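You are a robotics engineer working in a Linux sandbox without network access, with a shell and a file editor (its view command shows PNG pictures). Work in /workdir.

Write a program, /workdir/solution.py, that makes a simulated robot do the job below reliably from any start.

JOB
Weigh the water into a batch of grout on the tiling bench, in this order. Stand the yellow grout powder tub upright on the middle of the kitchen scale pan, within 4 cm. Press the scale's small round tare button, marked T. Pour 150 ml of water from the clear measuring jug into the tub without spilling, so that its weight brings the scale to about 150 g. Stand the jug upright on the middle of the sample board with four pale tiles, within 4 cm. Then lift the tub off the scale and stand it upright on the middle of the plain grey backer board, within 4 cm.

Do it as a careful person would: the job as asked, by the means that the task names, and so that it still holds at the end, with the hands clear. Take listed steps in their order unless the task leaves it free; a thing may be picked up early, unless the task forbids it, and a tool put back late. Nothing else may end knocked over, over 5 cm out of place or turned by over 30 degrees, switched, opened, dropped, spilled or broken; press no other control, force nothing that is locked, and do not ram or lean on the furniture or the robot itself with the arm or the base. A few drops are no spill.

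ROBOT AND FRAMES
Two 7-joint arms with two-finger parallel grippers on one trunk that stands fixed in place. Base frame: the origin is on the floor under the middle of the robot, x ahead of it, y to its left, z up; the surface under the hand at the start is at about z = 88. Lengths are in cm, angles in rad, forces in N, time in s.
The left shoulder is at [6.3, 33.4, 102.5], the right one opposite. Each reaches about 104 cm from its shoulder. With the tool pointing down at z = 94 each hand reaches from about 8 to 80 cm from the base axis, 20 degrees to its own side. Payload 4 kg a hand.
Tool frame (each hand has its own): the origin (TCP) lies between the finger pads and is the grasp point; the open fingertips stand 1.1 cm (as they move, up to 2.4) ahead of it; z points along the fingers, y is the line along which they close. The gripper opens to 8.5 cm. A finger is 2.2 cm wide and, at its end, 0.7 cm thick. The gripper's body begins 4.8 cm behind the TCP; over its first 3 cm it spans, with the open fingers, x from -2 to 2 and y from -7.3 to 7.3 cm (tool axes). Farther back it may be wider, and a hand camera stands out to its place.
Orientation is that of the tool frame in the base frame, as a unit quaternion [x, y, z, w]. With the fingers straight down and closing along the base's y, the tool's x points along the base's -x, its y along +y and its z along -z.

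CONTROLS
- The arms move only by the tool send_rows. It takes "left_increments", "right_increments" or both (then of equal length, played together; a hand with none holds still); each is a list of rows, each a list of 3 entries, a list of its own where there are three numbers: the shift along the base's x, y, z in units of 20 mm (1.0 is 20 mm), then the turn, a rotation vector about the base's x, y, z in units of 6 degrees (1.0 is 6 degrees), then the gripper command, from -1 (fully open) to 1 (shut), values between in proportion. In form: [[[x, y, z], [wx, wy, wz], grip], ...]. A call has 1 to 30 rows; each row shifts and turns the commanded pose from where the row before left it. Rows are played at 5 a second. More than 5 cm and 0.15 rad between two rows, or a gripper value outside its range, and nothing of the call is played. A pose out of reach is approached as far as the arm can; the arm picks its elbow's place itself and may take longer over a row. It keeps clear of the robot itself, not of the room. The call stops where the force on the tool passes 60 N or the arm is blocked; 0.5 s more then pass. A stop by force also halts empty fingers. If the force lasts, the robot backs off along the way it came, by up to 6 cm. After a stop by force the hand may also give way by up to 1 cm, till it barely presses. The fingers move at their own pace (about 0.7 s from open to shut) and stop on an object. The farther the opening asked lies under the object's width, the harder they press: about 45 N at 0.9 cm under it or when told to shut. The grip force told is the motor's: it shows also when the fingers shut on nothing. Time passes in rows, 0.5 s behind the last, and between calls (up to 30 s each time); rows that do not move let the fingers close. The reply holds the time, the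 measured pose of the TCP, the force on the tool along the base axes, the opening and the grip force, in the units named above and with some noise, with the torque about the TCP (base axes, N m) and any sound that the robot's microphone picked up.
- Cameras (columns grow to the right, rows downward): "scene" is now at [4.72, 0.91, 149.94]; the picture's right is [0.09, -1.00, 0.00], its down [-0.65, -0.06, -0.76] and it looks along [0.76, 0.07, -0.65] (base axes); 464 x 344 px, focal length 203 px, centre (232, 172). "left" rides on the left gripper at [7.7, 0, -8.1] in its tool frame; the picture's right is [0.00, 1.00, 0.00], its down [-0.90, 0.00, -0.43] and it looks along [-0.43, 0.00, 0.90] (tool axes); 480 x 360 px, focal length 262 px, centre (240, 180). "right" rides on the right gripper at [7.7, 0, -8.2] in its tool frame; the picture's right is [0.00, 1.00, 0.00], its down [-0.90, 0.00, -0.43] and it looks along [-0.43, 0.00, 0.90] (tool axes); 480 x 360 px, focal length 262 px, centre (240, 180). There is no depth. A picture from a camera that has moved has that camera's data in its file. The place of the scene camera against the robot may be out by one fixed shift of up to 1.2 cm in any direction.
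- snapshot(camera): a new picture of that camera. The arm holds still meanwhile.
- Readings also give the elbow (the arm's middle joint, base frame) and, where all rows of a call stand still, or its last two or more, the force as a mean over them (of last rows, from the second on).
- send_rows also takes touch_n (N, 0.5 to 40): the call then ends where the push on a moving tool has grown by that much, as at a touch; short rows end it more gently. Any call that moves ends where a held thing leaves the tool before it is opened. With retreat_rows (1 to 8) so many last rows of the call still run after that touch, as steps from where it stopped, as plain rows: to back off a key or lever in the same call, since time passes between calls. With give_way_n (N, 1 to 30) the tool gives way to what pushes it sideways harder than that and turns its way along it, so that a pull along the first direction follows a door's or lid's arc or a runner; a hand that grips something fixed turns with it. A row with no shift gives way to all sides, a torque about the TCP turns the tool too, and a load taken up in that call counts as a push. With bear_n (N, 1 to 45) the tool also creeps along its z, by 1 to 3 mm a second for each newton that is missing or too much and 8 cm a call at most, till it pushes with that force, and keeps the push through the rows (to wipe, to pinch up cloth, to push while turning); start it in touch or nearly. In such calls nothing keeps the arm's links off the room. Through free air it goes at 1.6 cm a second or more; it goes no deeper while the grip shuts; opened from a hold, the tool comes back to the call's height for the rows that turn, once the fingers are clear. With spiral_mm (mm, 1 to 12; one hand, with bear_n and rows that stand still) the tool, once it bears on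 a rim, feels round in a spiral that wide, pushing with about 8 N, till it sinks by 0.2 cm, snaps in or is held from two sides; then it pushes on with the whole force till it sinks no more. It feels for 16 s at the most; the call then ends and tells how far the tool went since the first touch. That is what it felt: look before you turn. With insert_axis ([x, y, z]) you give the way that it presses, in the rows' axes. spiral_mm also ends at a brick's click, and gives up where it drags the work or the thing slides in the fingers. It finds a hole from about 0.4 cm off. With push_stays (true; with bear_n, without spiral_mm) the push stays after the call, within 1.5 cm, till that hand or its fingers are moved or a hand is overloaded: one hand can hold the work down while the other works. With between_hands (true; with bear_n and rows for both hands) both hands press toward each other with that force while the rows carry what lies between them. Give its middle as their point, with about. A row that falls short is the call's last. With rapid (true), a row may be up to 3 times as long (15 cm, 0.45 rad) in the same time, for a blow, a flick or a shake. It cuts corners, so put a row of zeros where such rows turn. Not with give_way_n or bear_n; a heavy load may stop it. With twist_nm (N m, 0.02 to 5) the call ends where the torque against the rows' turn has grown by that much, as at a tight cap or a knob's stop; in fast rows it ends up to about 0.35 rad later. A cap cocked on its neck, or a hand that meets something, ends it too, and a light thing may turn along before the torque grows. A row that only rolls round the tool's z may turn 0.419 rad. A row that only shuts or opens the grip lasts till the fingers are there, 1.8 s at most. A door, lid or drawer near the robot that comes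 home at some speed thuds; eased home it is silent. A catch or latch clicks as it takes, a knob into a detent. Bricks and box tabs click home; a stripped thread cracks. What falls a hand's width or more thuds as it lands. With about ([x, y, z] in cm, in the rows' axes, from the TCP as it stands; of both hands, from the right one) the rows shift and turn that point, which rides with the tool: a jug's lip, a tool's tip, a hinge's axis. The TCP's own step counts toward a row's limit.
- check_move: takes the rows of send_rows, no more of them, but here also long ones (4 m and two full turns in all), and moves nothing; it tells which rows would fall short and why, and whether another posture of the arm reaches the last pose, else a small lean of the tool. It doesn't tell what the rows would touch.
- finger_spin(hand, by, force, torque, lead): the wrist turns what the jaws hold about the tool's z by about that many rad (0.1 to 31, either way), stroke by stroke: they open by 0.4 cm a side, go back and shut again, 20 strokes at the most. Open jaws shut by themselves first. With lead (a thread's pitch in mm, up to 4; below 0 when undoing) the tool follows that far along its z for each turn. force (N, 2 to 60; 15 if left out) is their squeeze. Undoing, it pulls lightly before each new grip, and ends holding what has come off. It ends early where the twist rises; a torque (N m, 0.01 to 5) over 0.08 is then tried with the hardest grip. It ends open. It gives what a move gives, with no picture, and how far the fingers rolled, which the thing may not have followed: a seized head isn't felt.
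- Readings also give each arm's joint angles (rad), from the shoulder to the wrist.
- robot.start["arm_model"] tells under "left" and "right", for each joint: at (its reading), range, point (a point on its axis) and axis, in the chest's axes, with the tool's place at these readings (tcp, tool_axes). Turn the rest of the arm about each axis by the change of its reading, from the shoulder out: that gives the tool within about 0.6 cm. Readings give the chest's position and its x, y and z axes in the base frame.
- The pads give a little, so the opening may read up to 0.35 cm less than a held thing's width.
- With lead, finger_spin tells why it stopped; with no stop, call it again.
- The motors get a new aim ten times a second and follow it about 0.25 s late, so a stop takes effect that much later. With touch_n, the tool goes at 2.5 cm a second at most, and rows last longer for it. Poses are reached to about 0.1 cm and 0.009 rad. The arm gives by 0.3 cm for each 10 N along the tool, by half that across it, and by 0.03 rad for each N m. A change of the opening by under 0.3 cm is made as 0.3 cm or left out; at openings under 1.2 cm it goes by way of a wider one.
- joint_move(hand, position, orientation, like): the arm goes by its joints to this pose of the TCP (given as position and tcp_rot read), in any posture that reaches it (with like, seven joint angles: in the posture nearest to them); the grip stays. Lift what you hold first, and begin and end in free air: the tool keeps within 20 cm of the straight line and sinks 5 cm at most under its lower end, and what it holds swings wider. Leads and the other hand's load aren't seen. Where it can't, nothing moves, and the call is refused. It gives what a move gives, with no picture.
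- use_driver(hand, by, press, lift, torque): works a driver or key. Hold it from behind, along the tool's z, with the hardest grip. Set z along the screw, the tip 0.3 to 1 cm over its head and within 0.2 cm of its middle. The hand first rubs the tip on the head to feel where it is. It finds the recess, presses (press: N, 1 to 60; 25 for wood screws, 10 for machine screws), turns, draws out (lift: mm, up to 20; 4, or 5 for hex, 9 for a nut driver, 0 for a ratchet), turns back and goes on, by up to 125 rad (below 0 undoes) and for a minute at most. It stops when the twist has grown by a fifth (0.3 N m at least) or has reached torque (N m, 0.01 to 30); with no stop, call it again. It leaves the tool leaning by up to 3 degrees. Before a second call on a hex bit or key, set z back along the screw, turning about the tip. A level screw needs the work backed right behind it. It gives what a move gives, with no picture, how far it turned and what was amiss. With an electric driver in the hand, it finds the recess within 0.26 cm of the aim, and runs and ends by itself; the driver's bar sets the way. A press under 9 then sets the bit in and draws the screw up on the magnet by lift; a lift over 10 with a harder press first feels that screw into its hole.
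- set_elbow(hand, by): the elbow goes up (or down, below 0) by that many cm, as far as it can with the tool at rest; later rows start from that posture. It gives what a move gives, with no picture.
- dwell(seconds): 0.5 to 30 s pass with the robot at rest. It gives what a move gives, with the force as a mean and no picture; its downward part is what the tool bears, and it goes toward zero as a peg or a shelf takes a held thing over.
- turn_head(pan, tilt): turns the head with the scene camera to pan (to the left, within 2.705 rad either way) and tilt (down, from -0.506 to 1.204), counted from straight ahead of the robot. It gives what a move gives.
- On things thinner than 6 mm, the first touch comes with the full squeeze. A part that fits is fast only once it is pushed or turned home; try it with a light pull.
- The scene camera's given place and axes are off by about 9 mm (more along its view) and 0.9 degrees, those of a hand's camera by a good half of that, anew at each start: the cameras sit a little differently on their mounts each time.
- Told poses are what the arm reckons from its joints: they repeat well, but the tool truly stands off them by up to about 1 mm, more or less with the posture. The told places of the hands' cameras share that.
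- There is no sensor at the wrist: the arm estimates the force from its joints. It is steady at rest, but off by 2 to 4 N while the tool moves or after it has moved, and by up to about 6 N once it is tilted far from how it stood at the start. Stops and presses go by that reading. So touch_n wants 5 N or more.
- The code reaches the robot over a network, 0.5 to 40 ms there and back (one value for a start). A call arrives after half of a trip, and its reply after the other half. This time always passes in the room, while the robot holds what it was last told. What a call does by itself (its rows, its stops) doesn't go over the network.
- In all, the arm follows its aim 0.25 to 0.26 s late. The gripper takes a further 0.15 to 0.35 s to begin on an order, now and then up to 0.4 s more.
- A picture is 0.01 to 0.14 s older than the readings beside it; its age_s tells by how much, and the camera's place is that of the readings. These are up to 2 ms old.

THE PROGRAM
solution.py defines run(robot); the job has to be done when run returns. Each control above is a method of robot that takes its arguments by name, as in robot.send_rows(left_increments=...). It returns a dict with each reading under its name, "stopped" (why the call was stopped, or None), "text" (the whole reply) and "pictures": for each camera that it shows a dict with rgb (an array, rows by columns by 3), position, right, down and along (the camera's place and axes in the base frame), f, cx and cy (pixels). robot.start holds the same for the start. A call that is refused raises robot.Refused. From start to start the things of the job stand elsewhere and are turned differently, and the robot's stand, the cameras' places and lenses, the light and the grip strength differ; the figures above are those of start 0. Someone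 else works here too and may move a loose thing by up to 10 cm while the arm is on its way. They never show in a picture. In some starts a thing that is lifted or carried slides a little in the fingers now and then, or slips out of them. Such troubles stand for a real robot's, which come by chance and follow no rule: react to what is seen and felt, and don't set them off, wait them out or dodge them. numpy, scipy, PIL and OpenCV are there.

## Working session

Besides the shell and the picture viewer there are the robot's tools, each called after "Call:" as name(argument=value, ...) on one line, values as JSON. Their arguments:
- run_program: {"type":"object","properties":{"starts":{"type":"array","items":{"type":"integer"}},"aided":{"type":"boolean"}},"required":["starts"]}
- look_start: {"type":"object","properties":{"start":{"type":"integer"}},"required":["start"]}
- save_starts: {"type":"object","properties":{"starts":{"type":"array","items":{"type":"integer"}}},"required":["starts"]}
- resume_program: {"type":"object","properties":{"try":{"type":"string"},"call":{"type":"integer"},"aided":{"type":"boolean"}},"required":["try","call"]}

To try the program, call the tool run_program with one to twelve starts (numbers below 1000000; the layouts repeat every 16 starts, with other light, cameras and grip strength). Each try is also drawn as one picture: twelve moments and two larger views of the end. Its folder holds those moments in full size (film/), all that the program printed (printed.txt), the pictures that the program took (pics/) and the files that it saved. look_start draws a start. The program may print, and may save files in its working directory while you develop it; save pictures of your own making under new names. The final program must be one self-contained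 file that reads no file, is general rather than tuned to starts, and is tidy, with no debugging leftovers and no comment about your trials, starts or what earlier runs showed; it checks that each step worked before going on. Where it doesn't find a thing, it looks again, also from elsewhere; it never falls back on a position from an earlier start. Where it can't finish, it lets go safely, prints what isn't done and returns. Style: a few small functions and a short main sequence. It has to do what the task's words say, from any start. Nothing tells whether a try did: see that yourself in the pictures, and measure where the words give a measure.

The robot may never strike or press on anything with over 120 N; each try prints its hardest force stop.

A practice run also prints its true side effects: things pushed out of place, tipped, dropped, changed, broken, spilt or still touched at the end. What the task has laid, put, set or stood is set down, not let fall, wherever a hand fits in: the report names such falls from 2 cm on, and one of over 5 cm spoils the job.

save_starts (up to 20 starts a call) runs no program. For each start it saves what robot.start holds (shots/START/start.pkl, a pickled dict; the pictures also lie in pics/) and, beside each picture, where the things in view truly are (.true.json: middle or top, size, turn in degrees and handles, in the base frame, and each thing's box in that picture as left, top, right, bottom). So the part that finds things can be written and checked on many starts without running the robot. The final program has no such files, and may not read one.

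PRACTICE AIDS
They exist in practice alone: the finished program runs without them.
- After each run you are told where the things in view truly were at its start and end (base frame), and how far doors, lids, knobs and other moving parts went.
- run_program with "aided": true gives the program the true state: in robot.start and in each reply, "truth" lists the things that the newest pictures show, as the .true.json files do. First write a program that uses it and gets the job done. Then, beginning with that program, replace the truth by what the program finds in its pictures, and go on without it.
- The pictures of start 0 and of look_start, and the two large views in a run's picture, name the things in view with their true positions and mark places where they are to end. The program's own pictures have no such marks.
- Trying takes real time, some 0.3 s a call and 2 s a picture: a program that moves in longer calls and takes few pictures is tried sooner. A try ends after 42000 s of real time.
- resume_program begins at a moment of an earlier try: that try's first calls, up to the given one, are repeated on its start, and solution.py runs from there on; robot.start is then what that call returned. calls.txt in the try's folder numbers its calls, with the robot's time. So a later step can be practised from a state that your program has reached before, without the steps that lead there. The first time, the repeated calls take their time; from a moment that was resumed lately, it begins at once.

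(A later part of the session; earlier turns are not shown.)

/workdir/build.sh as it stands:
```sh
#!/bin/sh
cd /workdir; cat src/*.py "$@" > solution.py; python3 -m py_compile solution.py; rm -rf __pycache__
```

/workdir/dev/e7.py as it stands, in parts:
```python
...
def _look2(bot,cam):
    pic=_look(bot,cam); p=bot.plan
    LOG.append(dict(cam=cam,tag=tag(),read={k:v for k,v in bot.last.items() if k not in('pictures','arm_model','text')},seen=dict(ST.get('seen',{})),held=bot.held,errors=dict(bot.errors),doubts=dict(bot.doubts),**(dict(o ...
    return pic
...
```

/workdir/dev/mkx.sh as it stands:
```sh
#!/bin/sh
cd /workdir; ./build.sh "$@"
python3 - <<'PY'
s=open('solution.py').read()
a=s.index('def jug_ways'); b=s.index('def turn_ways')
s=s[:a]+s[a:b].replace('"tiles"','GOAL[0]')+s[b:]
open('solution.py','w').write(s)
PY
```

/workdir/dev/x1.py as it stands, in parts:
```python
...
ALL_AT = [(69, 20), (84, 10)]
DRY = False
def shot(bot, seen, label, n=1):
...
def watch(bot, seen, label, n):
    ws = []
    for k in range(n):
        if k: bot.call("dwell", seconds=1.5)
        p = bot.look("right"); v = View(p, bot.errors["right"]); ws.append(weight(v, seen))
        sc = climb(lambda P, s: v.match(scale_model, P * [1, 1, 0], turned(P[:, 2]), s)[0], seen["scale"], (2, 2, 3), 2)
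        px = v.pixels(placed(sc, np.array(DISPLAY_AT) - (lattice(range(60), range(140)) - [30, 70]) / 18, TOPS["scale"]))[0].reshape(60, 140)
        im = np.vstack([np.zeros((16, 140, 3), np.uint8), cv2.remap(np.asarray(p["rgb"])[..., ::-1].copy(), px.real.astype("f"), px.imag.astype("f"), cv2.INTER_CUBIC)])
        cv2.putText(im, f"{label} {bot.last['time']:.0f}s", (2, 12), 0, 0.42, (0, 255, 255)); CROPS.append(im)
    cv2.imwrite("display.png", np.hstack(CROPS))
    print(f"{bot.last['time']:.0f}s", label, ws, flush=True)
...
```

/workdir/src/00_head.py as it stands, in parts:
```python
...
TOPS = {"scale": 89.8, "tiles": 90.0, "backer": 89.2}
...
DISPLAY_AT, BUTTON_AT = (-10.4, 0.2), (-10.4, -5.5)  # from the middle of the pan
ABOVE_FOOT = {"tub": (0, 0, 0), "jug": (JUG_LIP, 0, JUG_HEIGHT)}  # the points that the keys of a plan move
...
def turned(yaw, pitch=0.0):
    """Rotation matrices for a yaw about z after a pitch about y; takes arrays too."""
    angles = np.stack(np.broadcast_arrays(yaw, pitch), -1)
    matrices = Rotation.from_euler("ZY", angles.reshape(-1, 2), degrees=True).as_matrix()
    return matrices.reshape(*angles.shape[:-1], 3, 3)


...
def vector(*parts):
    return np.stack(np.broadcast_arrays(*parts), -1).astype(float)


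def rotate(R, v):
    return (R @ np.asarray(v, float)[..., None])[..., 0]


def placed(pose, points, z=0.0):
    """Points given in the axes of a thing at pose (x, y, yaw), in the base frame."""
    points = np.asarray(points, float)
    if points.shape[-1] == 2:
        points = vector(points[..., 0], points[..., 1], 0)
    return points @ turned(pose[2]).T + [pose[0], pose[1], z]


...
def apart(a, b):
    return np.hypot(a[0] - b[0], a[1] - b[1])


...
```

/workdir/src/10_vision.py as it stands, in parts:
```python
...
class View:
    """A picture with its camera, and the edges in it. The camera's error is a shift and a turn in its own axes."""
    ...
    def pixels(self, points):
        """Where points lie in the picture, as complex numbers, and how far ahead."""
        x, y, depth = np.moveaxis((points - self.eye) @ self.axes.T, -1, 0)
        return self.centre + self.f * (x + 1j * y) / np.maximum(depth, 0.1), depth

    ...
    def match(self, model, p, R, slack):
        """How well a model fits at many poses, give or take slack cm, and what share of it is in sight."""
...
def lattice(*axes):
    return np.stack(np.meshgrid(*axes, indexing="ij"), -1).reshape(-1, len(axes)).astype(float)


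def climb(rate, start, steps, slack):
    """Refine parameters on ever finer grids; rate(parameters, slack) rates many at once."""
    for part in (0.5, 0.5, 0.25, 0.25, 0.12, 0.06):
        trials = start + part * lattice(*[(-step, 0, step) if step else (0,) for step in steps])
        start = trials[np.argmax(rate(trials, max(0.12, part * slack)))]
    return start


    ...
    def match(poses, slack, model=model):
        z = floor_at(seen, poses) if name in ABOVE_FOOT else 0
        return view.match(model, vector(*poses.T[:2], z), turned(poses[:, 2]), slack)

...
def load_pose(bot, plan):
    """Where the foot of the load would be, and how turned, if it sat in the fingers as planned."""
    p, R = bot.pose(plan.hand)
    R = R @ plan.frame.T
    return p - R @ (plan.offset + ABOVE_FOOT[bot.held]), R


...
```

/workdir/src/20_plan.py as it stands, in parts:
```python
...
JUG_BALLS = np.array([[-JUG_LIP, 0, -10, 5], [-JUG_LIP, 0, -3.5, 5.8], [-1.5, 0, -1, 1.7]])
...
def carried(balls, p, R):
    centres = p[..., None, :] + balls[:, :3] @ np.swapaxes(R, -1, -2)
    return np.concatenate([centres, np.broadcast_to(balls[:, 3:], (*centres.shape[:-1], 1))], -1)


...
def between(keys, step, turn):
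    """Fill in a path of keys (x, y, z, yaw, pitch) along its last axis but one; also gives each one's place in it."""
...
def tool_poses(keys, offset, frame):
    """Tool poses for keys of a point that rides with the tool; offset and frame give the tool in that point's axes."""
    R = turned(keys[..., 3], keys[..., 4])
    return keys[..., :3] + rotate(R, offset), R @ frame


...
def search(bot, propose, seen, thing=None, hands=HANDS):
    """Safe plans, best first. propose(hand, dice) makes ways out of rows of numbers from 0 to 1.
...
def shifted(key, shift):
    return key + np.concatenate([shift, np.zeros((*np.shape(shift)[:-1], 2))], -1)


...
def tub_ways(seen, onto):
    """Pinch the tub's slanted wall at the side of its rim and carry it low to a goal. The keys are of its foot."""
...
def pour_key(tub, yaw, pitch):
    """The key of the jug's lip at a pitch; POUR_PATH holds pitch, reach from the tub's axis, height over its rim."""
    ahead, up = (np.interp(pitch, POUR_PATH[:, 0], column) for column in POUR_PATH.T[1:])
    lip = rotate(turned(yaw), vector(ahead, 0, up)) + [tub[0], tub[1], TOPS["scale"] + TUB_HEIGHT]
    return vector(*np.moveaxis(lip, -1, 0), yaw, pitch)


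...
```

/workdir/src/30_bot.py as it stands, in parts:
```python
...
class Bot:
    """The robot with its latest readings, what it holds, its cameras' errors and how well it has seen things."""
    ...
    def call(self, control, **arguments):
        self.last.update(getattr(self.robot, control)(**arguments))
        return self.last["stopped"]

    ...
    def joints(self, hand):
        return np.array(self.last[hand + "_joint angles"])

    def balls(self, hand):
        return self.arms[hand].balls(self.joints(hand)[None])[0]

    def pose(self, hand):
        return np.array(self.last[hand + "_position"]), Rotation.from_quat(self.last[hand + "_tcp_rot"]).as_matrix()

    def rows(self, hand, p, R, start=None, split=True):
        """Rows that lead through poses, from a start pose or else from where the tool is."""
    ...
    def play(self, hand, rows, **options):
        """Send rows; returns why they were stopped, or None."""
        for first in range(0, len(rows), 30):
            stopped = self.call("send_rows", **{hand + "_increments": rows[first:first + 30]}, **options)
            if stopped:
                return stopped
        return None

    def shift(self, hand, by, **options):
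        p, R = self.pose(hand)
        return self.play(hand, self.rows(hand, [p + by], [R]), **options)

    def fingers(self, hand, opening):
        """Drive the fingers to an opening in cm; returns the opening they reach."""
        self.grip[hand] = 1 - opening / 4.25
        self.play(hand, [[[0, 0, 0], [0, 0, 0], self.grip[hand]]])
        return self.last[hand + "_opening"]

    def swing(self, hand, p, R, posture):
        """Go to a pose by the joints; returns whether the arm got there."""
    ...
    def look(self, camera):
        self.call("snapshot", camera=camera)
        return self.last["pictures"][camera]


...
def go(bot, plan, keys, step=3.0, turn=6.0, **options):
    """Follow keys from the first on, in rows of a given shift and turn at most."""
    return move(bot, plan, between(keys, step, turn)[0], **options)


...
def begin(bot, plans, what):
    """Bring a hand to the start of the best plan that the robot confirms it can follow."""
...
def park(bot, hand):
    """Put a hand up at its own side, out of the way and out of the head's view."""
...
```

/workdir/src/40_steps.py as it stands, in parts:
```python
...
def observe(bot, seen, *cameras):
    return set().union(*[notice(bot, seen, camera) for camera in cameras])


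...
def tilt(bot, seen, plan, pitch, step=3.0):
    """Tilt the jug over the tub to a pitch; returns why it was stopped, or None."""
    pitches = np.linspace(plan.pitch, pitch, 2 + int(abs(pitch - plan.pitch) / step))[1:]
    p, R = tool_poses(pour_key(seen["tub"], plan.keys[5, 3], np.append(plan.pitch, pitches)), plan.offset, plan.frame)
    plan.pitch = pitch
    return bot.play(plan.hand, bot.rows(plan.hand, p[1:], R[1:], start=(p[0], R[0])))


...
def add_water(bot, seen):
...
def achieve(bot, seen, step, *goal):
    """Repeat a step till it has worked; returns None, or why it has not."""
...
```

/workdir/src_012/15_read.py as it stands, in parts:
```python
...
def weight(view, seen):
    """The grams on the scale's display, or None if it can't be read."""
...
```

```bash
cd /workdir && cat > dev/x2.py <<'EOF'


# experiment: weigh the jug in the hand
GOAL = ["tiles"]
def heft(bot, d=1.5, n=2):
    out = []
    for k in range(n):
        for s in (1, -1):
            p, R = bot.pose("left")
            bot.play("left", bot.rows("left", [p + [0, 0, s * d / 2], p + [0, 0, s * d]], [R, R]))
            bot.call("dwell", seconds=0.8)
            out.append([*bot.last["left_wrist_force"], *bot.last["left_moment"]])
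    return np.array(out)
import pickle
DATA = {}
def pour(bot, seen, plan):
    plan.pitch = 0
    for name, at, d in (("up1.5", 0, 1.5), ("up4", 0, 4), ("t40", 40, 2)):
        for k in range(4):
            tilt(bot, seen, plan, 44 + k); tilt(bot, seen, plan, at, 4)
            DATA.setdefault(name, []).append(heft(bot, d))
        print(name, np.round([h[:, 2] for h in DATA[name]], 2).tolist())
    print(bot.last["text"][-420:])
    tilt(bot, seen, plan, 0, 4)
    DATA["pose"] = (*bot.pose("left"), bot.joints("left"))
    return 150
def run(robot):
    bot, seen = Bot(robot), {}
    for step in ((get_bearings,), (stand_tub, "scale"), (add_water,)):
        why = achieve(bot, seen, *step)
        if why: print("FAILED", why)
    park(bot, "left"); p, R, q = DATA["pose"]
    bot.swing("left", p + [0, 0, 6], R, q); bot.shift("left", [0, 0, -6])
    for d in (1.5, 4):
        DATA[f"empty{d}"] = heft(bot, d); print("empty", d, DATA[f"empty{d}"][:, 2].round(2))
    pickle.dump(DATA, open("heft.pkl", "wb"))
EOF
dev/mkx.sh dev/x2.py
```

```text
(no output)
```

Call:
run_program(starts=[4,7,10], aided=true)

```text
start 4: the program ran to its end; ended at 424 s after 287 calls; force stops 0; side effects: none; picture: runs/019_start4/film.png
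truly, at the start (base frame, cm): grout powder tub middle [76.2, 1.4, 94.0], turned 38.0 degrees; kitchen scale pan top [42.4, -16.9, 89.8], turned -90.0 degrees; kitchen scale tare button middle [32.0, -22.4, 89.9], slid to -0.0 (shut 0.0, open 0.2); measuring jug middle [38.8, 5.9, 95.2], turned 12.0 degrees; tiled sample board middle [36.5, 36.5, 89.0], turned -174.0 degrees; backer board middle [70.5, -42.1, 88.6], turned -85.0 degrees; kitchen scale middle [40.6, -16.9, 88.9], turned -90.0 degrees; tile snapper carriage middle [44.6, -53.0, 100.6], slid to 0.0 (shut 0.0, open 34.5)
truly, at the end (base frame, cm): grout powder tub middle [42.0, -17.4, 95.8], turned -9.0 degrees; kitchen scale pan top [42.4, -16.9, 89.8], turned -90.0 degrees; kitchen scale tare button middle [32.0, -22.4, 89.9], slid to -0.0 (shut 0.0, open 0.2); measuring jug middle [37.3, 37.2, 97.2], turned 53.0 degrees; tiled sample board middle [36.5, 36.5, 89.0], turned -174.0 degrees; backer board middle [70.5, -42.1, 88.6], turned -85.0 degrees; kitchen scale middle [40.6, -16.9, 88.9], turned -90.0 degrees; tile snapper carriage middle [44.6, -53.0, 100.6], slid to 0.0 (shut 0.0, open 34.5); corner fixing block middle [71.1, -35.5, 122.2], turned -90.0 degrees; corner fixing block middle [74.5, -35.5, 122.2], turned -89.0 degrees; bottom left bits cabinet drawer middle [76.1, -35.5, 122.9], slid to 0.0 (shut 0.0, open 12.5); corner fixing block middle [71.1, -35.4, 129.5], turned -87.0 degrees; corner fixing block middle [74.5, -35.5, 129.5], turned -89.0 degrees; third left bits cabinet drawer middle [76.1, -35.5, 130.2], slid to 0.0 (shut 0.0, open 12.5); lever connector middle [71.7, -43.2, 121.7], turned 3.0 degrees
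truly, parts that move: kitchen scale tare button slides from 0 (shut) to 2 (open) mm: -0 at the start, -0 to -0 on the way, -0 at the end; tile snapper carriage slides from 0 (shut) to 345 (open) mm: 0 at the start, 0 to 0 on the way, 0 at the end; scoring wheel slides from 0 (shut) to 6 (open) mm: -0 at the start, -0 to -0 on the way, -0 at the end; bottom third bits cabinet drawer slides from 0 (shut) to 125 (open) mm: 0 at the start, 0 to 0 on the way, 0 at the end; third third bits cabinet drawer slides from 0 (shut) to 125 (open) mm: 0 at the start, 0 to 0 on the way, 0 at the end; tile snapper lever turns from 0 (shut) to 32 (open) degrees: -0 at the start, -0 to -0 on the way, -0 at the end; bottom left bits cabinet drawer slides from 0 (shut) to 125 (open) mm: 0 at the start, 0 to 0 on the way, 0 at the end; third left bits cabinet drawer slides from 0 (shut) to 125 (open) mm: 0 at the start, 0 to 0 on the way, 0 at the end
up1.5 [[-6.8, -5.9, -6.4, -3.5], [-7.7, -5.2, -7.3, -5.0], [-7.0, -5.0, -6.4, -4.7], [-7.0, -4.2, -7.0, -4.9]]
up4 [[-6.4, -5.5, -4.6, -5.6], [-5.2, -4.8, -7.9, -4.9], [-6.1, -6.1, -6.8, -4.8], [-6.8, -4.7, -6.4, -5.0]]
t40 [[-7.0, -5.3, -7.0, -5.2], [-6.2, -4.3, -5.9, -5.0], [-7.0, -4.8, -6.1, -6.0], [-5.2, -5.8, -7.0, -4.8]]
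6, 0.664, 0.254, -0.254]
right_wrist_force: [-0.3, 2.5, 0.8]
right_mean force: [-0.35, 2.49, 0.69]
right_moment: [-0.67, 0.14, -0.12]
right_opening: 8.53
right_grasp_force: 0.1
right_joint angles: [-0.942, 0.232, -0.405, 2.07, -0.545, 1.316, 2.375]
right_elbow: [11.1, -41.0, 143.51]
chest position: [0.01, -0.0, 102.49]
chest axes: [[1.0, 0.0, -0.0001], [0.0, 1.0, 0.0], [0.0001, 0.0, 1.0]]
head pan, tilt: [0.0, 0.848]
The scale shows 150 g.
empty 1.5 [-1.7  0.8 -2.1  0.8]
empty 4 [-0.5  0.2 -1.6 -0.5]

start 7: the program ran to its end; ended at 428 s after 272 calls; force stops 0; side effects: none; picture: runs/019_start7/film.png
truly, at the start (base frame, cm): grout powder tub middle [63.6, 0.1, 94.0], turned -14.0 degrees; kitchen scale pan top [47.4, -26.7, 89.8], turned -90.0 degrees; kitchen scale tare button middle [37.0, -32.2, 89.9], slid to -0.0 (shut 0.0, open 0.2); measuring jug middle [38.9, -8.8, 95.2], turned 164.0 degrees; tiled sample board middle [41.6, 39.0, 89.0], turned 13.0 degrees; backer board middle [72.6, -35.5, 88.6], turned -95.0 degrees; kitchen scale middle [45.6, -26.7, 88.9], turned -90.0 degrees; tile snapper carriage middle [49.6, -48.0, 100.6], slid to 0.0 (shut 0.0, open 34.5); scoring wheel middle [49.6, -48.0, 94.4], slid to -0.0 (shut 0.0, open 0.6)
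truly, at the end (base frame, cm): grout powder tub middle [47.8, -26.7, 95.8], turned -48.0 degrees; kitchen scale pan top [47.4, -26.7, 89.8], turned -90.0 degrees; kitchen scale tare button middle [37.0, -32.2, 89.9], slid to -0.0 (shut 0.0, open 0.2); measuring jug middle [40.3, 38.7, 97.2], turned -145.0 degrees; tiled sample board middle [41.6, 39.0, 89.0], turned 13.0 degrees; backer board middle [72.6, -35.5, 88.6], turned -95.0 degrees; scoring wheel middle [49.6, -48.0, 94.4], slid to -0.0 (shut 0.0, open 0.6); tile snapper carriage middle [49.6, -48.0, 100.6], slid to 0.0 (shut 0.0, open 34.5); kitchen scale middle [45.6, -26.7, 88.9], turned -90.0 degrees; marked tile middle [33.1, -72.0, 88.4], turned 90.0 degrees; tile snapper lever middle [56.1, -67.2, 103.5], turned to -0.0 degrees (shut 0.0, open 32.0)
truly, parts that move: kitchen scale tare button slides from 0 (shut) to 2 (open) mm: -0 at the start, -0 to -0 on the way, -0 at the end; tile snapper carriage slides from 0 (shut) to 345 (open) mm: 0 at the start, 0 to 0 on the way, 0 at the end; scoring wheel slides from 0 (shut) to 6 (open) mm: -0 at the start, -0 to -0 on the way, -0 at the end; tile snapper lever turns from 0 (shut) to 32 (open) degrees: -0 at the start, -0 to -0 on the way, -0 at the end; bottom left bits cabinet drawer slides from 0 (shut) to 125 (open) mm: 0 at the start, 0 to 0 on the way, 0 at the end; third left bits cabinet drawer slides from 0 (shut) to 125 (open) mm: 0 at the start, 0 to 0 on the way, 0 at the end
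up1.5 [[-4.0, -2.1, -3.0, 0.1], [-4.2, -3.4, -3.1, -1.1], [-3.7, -2.9, -6.1, -2.7], [-4.6, -3.1, -3.6, -3.1]]
up4 [[-3.9, -3.5, -3.4, -3.6], [-3.6, -4.7, -4.5, -3.0], [-3.8, -4.5, -3.1, -4.4], [-3.9, -3.5, -3.8, -3.1]]
t40 [[-3.4, -2.3, -3.2, -3.1], [-4.5, -2.5, -4.4, -1.3], [-4.4, -1.0, -2.8, -2.3], [-4.5, -2.2, -3.5, -1.5]]
547, 0.357, -0.276]
right_wrist_force: [-3.0, -3.0, -1.5]
right_mean force: [-3.16, -2.93, -1.36]
right_moment: [0.71, 0.02, -0.33]
right_opening: 8.53
right_grasp_force: 0.1
right_joint angles: [-1.257, 0.508, -0.344, 2.042, -0.559, 1.307, 2.562]
right_elbow: [11.7, -52.4, 139.4]
chest position: [0.01, -0.01, 102.49]
chest axes: [[1.0, 0.0, -0.0001], [0.0, 1.0, 0.0], [0.0001, 0.0, 1.0]]
head pan, tilt: [0.002, 0.85]
The scale shows 150 g.
empty 1.5 [1.  1.2 2.3 3.9]
empty 4 [1.7 3.2 1.8 3.6]

start 10: the program ran to its end; ended at 421 s after 285 calls; force stops 0; side effects: none; picture: runs/019_start10/film.png
truly, at the start (base frame, cm): grout powder tub middle [73.8, -10.0, 94.0], turned -64.0 degrees; kitchen scale pan top [47.4, -34.7, 89.8], turned -90.0 degrees; kitchen scale tare button middle [37.0, -40.2, 89.9], slid to -0.0 (shut 0.0, open 0.2); measuring jug middle [48.0, -12.6, 95.2], turned 176.0 degrees; tiled sample board middle [48.2, 25.4, 89.0], turned -87.0 degrees; backer board middle [77.6, -39.2, 88.6], turned 88.0 degrees; kitchen scale middle [45.6, -34.7, 88.9], turned -90.0 degrees
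truly, at the end (base frame, cm): grout powder tub middle [47.4, -34.7, 95.8], turned -104.0 degrees; kitchen scale tare button middle [37.0, -40.2, 89.9], slid to -0.0 (shut 0.0, open 0.2); measuring jug middle [47.3, 25.0, 97.2], turned -167.0 degrees; tiled sample board middle [48.2, 25.4, 89.0], turned -87.0 degrees; backer board middle [77.6, -39.2, 88.6], turned 88.0 degrees; kitchen scale middle [45.6, -34.7, 88.9], turned -90.0 degrees; scoring wheel middle [49.6, -58.0, 94.4], slid to -0.0 (shut 0.0, open 0.6); tile snapper carriage middle [49.6, -58.0, 100.6], slid to 0.0 (shut 0.0, open 34.5); marked tile middle [33.1, -82.0, 88.4], turned 90.0 degrees
truly, parts that move: kitchen scale tare button slides from 0 (shut) to 2 (open) mm: -0 at the start, -0 to -0 on the way, -0 at the end; tile snapper carriage slides from 0 (shut) to 345 (open) mm: 0 at the start, 0 to 0 on the way, 0 at the end; scoring wheel slides from 0 (shut) to 6 (open) mm: -0 at the start, -0 to -0 on the way, -0 at the end; tile snapper lever turns from 0 (shut) to 32 (open) degrees: -0 at the start, -0 to -0 on the way, -0 at the end; bottom left bits cabinet drawer slides from 0 (shut) to 125 (open) mm: 0 at the start, 0 to 0 on the way, 0 at the end; third left bits cabinet drawer slides from 0 (shut) to 125 (open) mm: 0 at the start, 0 to 0 on the way, 0 at the end
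up1.5 [[-8.4, -6.8, -7.9, -7.0], [-7.2, -6.9, -8.4, -7.4], [-8.4, -7.5, -6.9, -6.9], [-8.2, -6.0, -7.9, -6.9]]
up4 [[-7.1, -6.3, -7.6, -7.5], [-7.7, -7.4, -7.1, -7.4], [-7.3, -6.7, -9.4, -6.9], [-7.4, -6.4, -8.2, -7.2]]
t40 [[-7.9, -6.2, -8.0, -6.8], [-7.1, -7.7, -7.9, -6.2], [-7.3, -7.0, -7.3, -6.6], [-7.5, -8.4, -8.7, -5.0]]
386, -0.208]
right_wrist_force: [1.6, -0.6, -0.2]
right_mean force: [1.67, -0.57, -0.21]
right_moment: [0.24, 0.13, 0.21]
right_opening: 8.52
right_grasp_force: 0.0
right_joint angles: [-1.452, 0.483, -0.332, 2.028, -0.627, 1.265, 2.503]
right_elbow: [7.69, -52.3, 139.79]
chest position: [-0.01, -0.03, 102.49]
chest axes: [[1.0, 0.0, -0.0001], [0.0, 1.0, 0.0001], [0.0001, -0.0001, 1.0]]
head pan, tilt: [0.002, 0.848]
The scale shows 150 g.
empty 1.5 [-1.7 -2.2 -4.  -1.7]
empty 4 [-2.7 -1.5 -2.7 -2.2]
```

```bash
cd /workdir
cat > dev/x3.py <<'EOF'


# experiment: pouring styles
import pickle
GOAL = ["tiles"]
STD = [58, 60, 61, 62, 63, 64, 65, 65.6]
def steps(pitches, off=(0, 0, 0)): return [(p, off) for p in pitches]
HOLD = [65.6] * 5
STYLES = {(75, -5): ("standard", steps(STD + HOLD)),
          (80, 3): ("far wall", steps(STD + HOLD, (4.3, 0, 2))),
          (76, 1): ("centre", steps(STD + HOLD, (-2, 0, 0))),
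          (69, 20): ("fast", steps([65.6] * 8)),
          (64, 0): ("slow", steps(list(np.arange(58.6, 65.7, 0.35)) + HOLD[:3])),
          (84, 10): ("sweep", [(p, (-0.7 * (i % 3), 2.2 * np.sin(i * 2.1), 0)) for i, p in enumerate(STD + HOLD)]),
          (74, -10): ("side wall", steps(STD + HOLD, (1.2, 3.7, 0.7))),
          (82, 14): ("portions", steps([60, 62, 62, 62, 55, 55, 55, 62, 64, 64, 64, 57, 57, 57, 64] + HOLD))}
class Done(Exception): pass
CROPS, LOG = [], []
def note(bot, seen, label, cams=("right",)):
    ws = []
    for cam in cams:
        p = bot.look(cam); v = View(p, bot.errors[cam]); ws.append(weight(v, seen))
        LOG.append(dict(label=label, cam=cam, w=ws[-1], read={k: x for k, x in bot.last.items() if k not in ("pictures", "arm_model", "text", "truth")}, seen=dict(seen), errors=dict(bot.errors)))
        if len(cams) > 1:
            sc = climb(lambda P, s: v.match(scale_model, P * [1, 1, 0], turned(P[:, 2]), s)[0], seen["scale"], (1, 1, 2), 1.5)
            px = v.pixels(placed(sc, np.array(DISPLAY_AT) - (lattice(range(60), range(140)) - [30, 70]) / 18, TOPS["scale"]))[0].reshape(60, 140)
            im = np.vstack([np.zeros((16, 140, 3), np.uint8), cv2.remap(np.asarray(p["rgb"])[..., ::-1].copy(), px.real.astype("f"), px.imag.astype("f"), cv2.INTER_CUBIC)])
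            cv2.putText(im, f"{label} {cam}", (2, 12), 0, 0.42, (0, 255, 255)); CROPS.append(im); cv2.imwrite("display.png", np.hstack(CROPS))
    pickle.dump(dict(log=LOG, **EXTRA), open("log.pkl", "wb"))
    return ws
EXTRA = {}
def to(bot, seen, plan, pitch, off, step=3.0):
    yaw = plan.keys[5, 3]
    key = shifted(pour_key(seen["tub"], yaw, pitch), rotate(turned(yaw), off))
    if np.allclose(key, plan.key):
        return bot.call("dwell", seconds=0.7)
    keys = np.vstack([plan.key, between(np.array([plan.key, key]), 2.5, step)[0]])
    p, R = tool_poses(keys, plan.offset, plan.frame); plan.key, plan.pitch = key, pitch
    bot.play("left", bot.rows("left", p[1:], R[1:], start=(p[0], R[0])))
def pour(bot, seen, plan):
    name, profile = STYLE
    observe(bot, seen, "right"); plan.pitch = 0; EXTRA.update(offset=plan.offset, frame=plan.frame)
    bot.call("dwell", seconds=1.5); note(bot, seen, "start", ("left", "right"))
    tilt(bot, seen, plan, 40); plan.key = pour_key(seen["tub"], plan.keys[5, 3], 40)
    to(bot, seen, plan, 55, profile[0][1]); out = []
    for pitch, off in profile:
        if not DRY: to(bot, seen, plan, pitch, off, 4)
        out.append(f"{pitch:.1f}:{note(bot, seen, 'pour')[0]}")
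    to(bot, seen, plan, 55, profile[-1][1]); to(bot, seen, plan, 40, (0, 0, 0), 4); out.append(str(note(bot, seen, "back")))
    tilt(bot, seen, plan, 0, 4); bot.call("dwell", seconds=1.5); out.append(str(note(bot, seen, "end", ("left", "right"))))
    print(name, *out, flush=True)
    bot.shift("left", rotate(turned(plan.keys[5, 3]), [-5, 0, 0]) + [0, 7, 0])
    seen["jug"] = vector(*load_pose(bot, plan)[0][:2], plan.keys[5, 3]); balls = bot.balls
    extra = np.vstack([carried(JUG_BALLS, load_pose(bot, plan)[0] + rotate(turned(plan.keys[5, 3]), ABOVE_FOOT["jug"]), turned(plan.keys[5, 3]))])
    bot.balls = lambda hand: np.vstack([balls(hand), extra]) if hand == "left" else balls(hand)
    plans = search(bot, tub_ways(seen, "scale"), seen, "tub", ["right"]); bot.balls = balls
    grip = begin(bot, plans, "settle"); bot.fingers("right", 3.6); go(bot, grip, grip.keys[:3], 2.5)
    out = [note(bot, seen, "near", ("left", "right"))]
    for label, moves in (("grip", []), ("slide", [[0.8, 0, 0], [-0.8, 0, 0]]), ("lift", [[0, 0, 1.5], [0, 0, -1.5]])):
        bot.fingers("right", 0)
        for m in moves: bot.shift("right", m)
        bot.fingers("right", 3.2); bot.call("dwell", seconds=1); out.append((label, note(bot, seen, label, ("left", "right"))))
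    print(*out); raise Done
DRY = False
def run(robot):
    global STYLE
    bot, seen = Bot(robot), {}
    tub = next(t["centre"] for t in robot.start["truth"] if "tub" in t["name"])
    STYLE = STYLES[min(STYLES, key=lambda a: apart(tub, a))]
    try:
        for step in ((get_bearings,), (stand_tub, "scale"), (tare,)):
            why = achieve(bot, seen, *step)
            if why: print("FAILED", why)
        for _ in range(8):
            try: add_water(bot, seen)
            except Trouble as t:
                print(t)
                if LOG: break
    except Done: pass
EOF
sed 's/^DRY = False/DRY = True/' dev/x3.py > dev/x3d.py; dev/mkx.sh dev/x3d.py
```

```text
(no output)
```

Call:
run_program(starts=[3,10], aided=true)

```text
start 3: the program ran to its end; ended at 258 s after 183 calls; force stops 0; side effects: jug is still touched; picture: runs/020_start3/film.png
truly, at the start (base frame, cm): grout powder tub middle [80.3, 3.2, 94.0], turned 90.0 degrees; kitchen scale pan top [47.4, -32.2, 89.8], turned -90.0 degrees; kitchen scale tare button middle [37.0, -37.7, 89.9], slid to -0.0 (shut 0.0, open 0.2); measuring jug middle [37.4, -14.1, 95.2], turned -176.0 degrees; tiled sample board middle [46.2, 16.8, 89.0], turned 81.0 degrees; backer board middle [74.0, -39.2, 88.6], turned 90.0 degrees; grout sponge middle [42.0, 60.0, 90.5]; adhesive tub middle [69.6, 70.0, 93.3], turned -90.0 degrees; kitchen scale middle [45.6, -32.2, 88.9], turned -90.0 degrees; notched trowel middle [69.6, 33.8, 91.0], turned 105.0 degrees; tile snapper carriage middle [49.6, -53.0, 100.6], slid to 0.0 (shut 0.0, open 34.5)
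truly, at the end (base frame, cm): grout powder tub middle [47.2, -31.5, 95.8], turned 7.0 degrees; kitchen scale tare button middle [37.0, -37.7, 89.9], slid to -0.0 (shut 0.0, open 0.2); measuring jug middle [25.8, -18.6, 99.4], turned 171.0 degrees; tiled sample board middle [46.2, 16.8, 89.0], turned 81.0 degrees; backer board middle [74.0, -39.2, 88.6], turned 90.0 degrees; kitchen scale middle [45.6, -32.2, 88.9], turned -90.0 degrees; tile snapper carriage middle [49.6, -53.0, 100.6], slid to 0.0 (shut 0.0, open 34.5); corner fixing block middle [76.1, -35.4, 122.2], turned -90.0 degrees; lever connector middle [76.7, -43.2, 121.7], turned 3.0 degrees; corner fixing block middle [79.6, -35.4, 122.2], turned -89.0 degrees; lever connector middle [76.7, -47.0, 121.7], turned 2.0 degrees
truly, parts that move: kitchen scale tare button slides from 0 (shut) to 2 (open) mm: -0 at the start, -0 to 1.1 on the way, -0 at the end; tile snapper carriage slides from 0 (shut) to 345 (open) mm: 0 at the start, 0 to 0 on the way, 0 at the end; tile snapper lever turns from 0 (shut) to 32 (open) degrees: -0 at the start, -0 to -0 on the way, -0 at the end; scoring wheel slides from 0 (shut) to 6 (open) mm: -0 at the start, -0 to -0 on the way, -0 at the end; bottom left bits cabinet drawer slides from 0 (shut) to 125 (open) mm: 0 at the start, 0 to 0 on the way, 0 at the end; third left bits cabinet drawer slides from 0 (shut) to 125 (open) mm: 0 at the start, 0 to 0 on the way, 0 at the end; bottom second bits cabinet drawer slides from 0 (shut) to 125 (open) mm: 0 at the start, 0 to 0 on the way, 0 at the end
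far wall 58.0:-6 60.0:-2 61.0:0 62.0:0 63.0:0 64.0:3 65.0:2 65.6:2 65.6:4 65.6:4 65.6:4 65.6:4 65.6:4 [4] [None, 6]
[6, None] ('grip', [2, None]) ('slide', [-3, None]) ('lift', [-2, None])

start 10: the program ran to its end; ended at 251 s after 185 calls; force stops 0; side effects: jug is still touched; picture: runs/020_start10/film.png
truly, at the start (base frame, cm): grout powder tub middle [73.8, -10.0, 94.0], turned -64.0 degrees; kitchen scale pan top [47.4, -34.7, 89.8], turned -90.0 degrees; kitchen scale tare button middle [37.0, -40.2, 89.9], slid to -0.0 (shut 0.0, open 0.2); measuring jug middle [48.0, -12.6, 95.2], turned 176.0 degrees; tiled sample board middle [48.2, 25.4, 89.0], turned -87.0 degrees; backer board middle [77.6, -39.2, 88.6], turned 88.0 degrees; kitchen scale middle [45.6, -34.7, 88.9], turned -90.0 degrees
truly, at the end (base frame, cm): grout powder tub middle [47.0, -33.9, 95.8], turned -103.0 degrees; kitchen scale tare button middle [37.0, -40.2, 89.9], slid to -0.0 (shut 0.0, open 0.2); measuring jug middle [25.1, -21.9, 100.5], turned 169.0 degrees; tiled sample board middle [48.2, 25.4, 89.0], turned -87.0 degrees; backer board middle [77.6, -39.2, 88.6], turned 88.0 degrees; kitchen scale middle [45.6, -34.7, 88.9], turned -90.0 degrees; tile snapper carriage middle [49.6, -58.0, 100.6], slid to 0.0 (shut 0.0, open 34.5); corner fixing block middle [76.1, -40.4, 122.2], turned -90.0 degrees; lever connector middle [76.7, -48.2, 121.7], turned 3.0 degrees; corner fixing block middle [79.6, -40.4, 122.2], turned -89.0 degrees
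truly, parts that move: kitchen scale tare button slides from 0 (shut) to 2 (open) mm: -0 at the start, -0 to 1.7 on the way, -0 at the end; tile snapper carriage slides from 0 (shut) to 345 (open) mm: 0 at the start, 0 to 0 on the way, 0 at the end; scoring wheel slides from 0 (shut) to 6 (open) mm: -0 at the start, -0 to -0 on the way, -0 at the end; tile snapper lever turns from 0 (shut) to 32 (open) degrees: -0 at the start, -0 to -0 on the way, -0 at the end; bottom left bits cabinet drawer slides from 0 (shut) to 125 (open) mm: 0 at the start, 0 to 0 on the way, 0 at the end; third left bits cabinet drawer slides from 0 (shut) to 125 (open) mm: 0 at the start, 0 to 0 on the way, 0 at the end
side wall 58.0:0 60.0:0 61.0:0 62.0:0 63.0:0 64.0:0 65.0:-5 65.6:-2 65.6:0 65.6:0 65.6:0 65.6:0 65.6:0 [0] [None, 0]
[0, None] ('grip', [0, None]) ('slide', [0, None]) ('lift', [0, None])
```

```bash
cd /workdir && dev/mkx.sh dev/x3.py && grep -n "^DRY" solution.py
```

```text
1305:DRY = False
```

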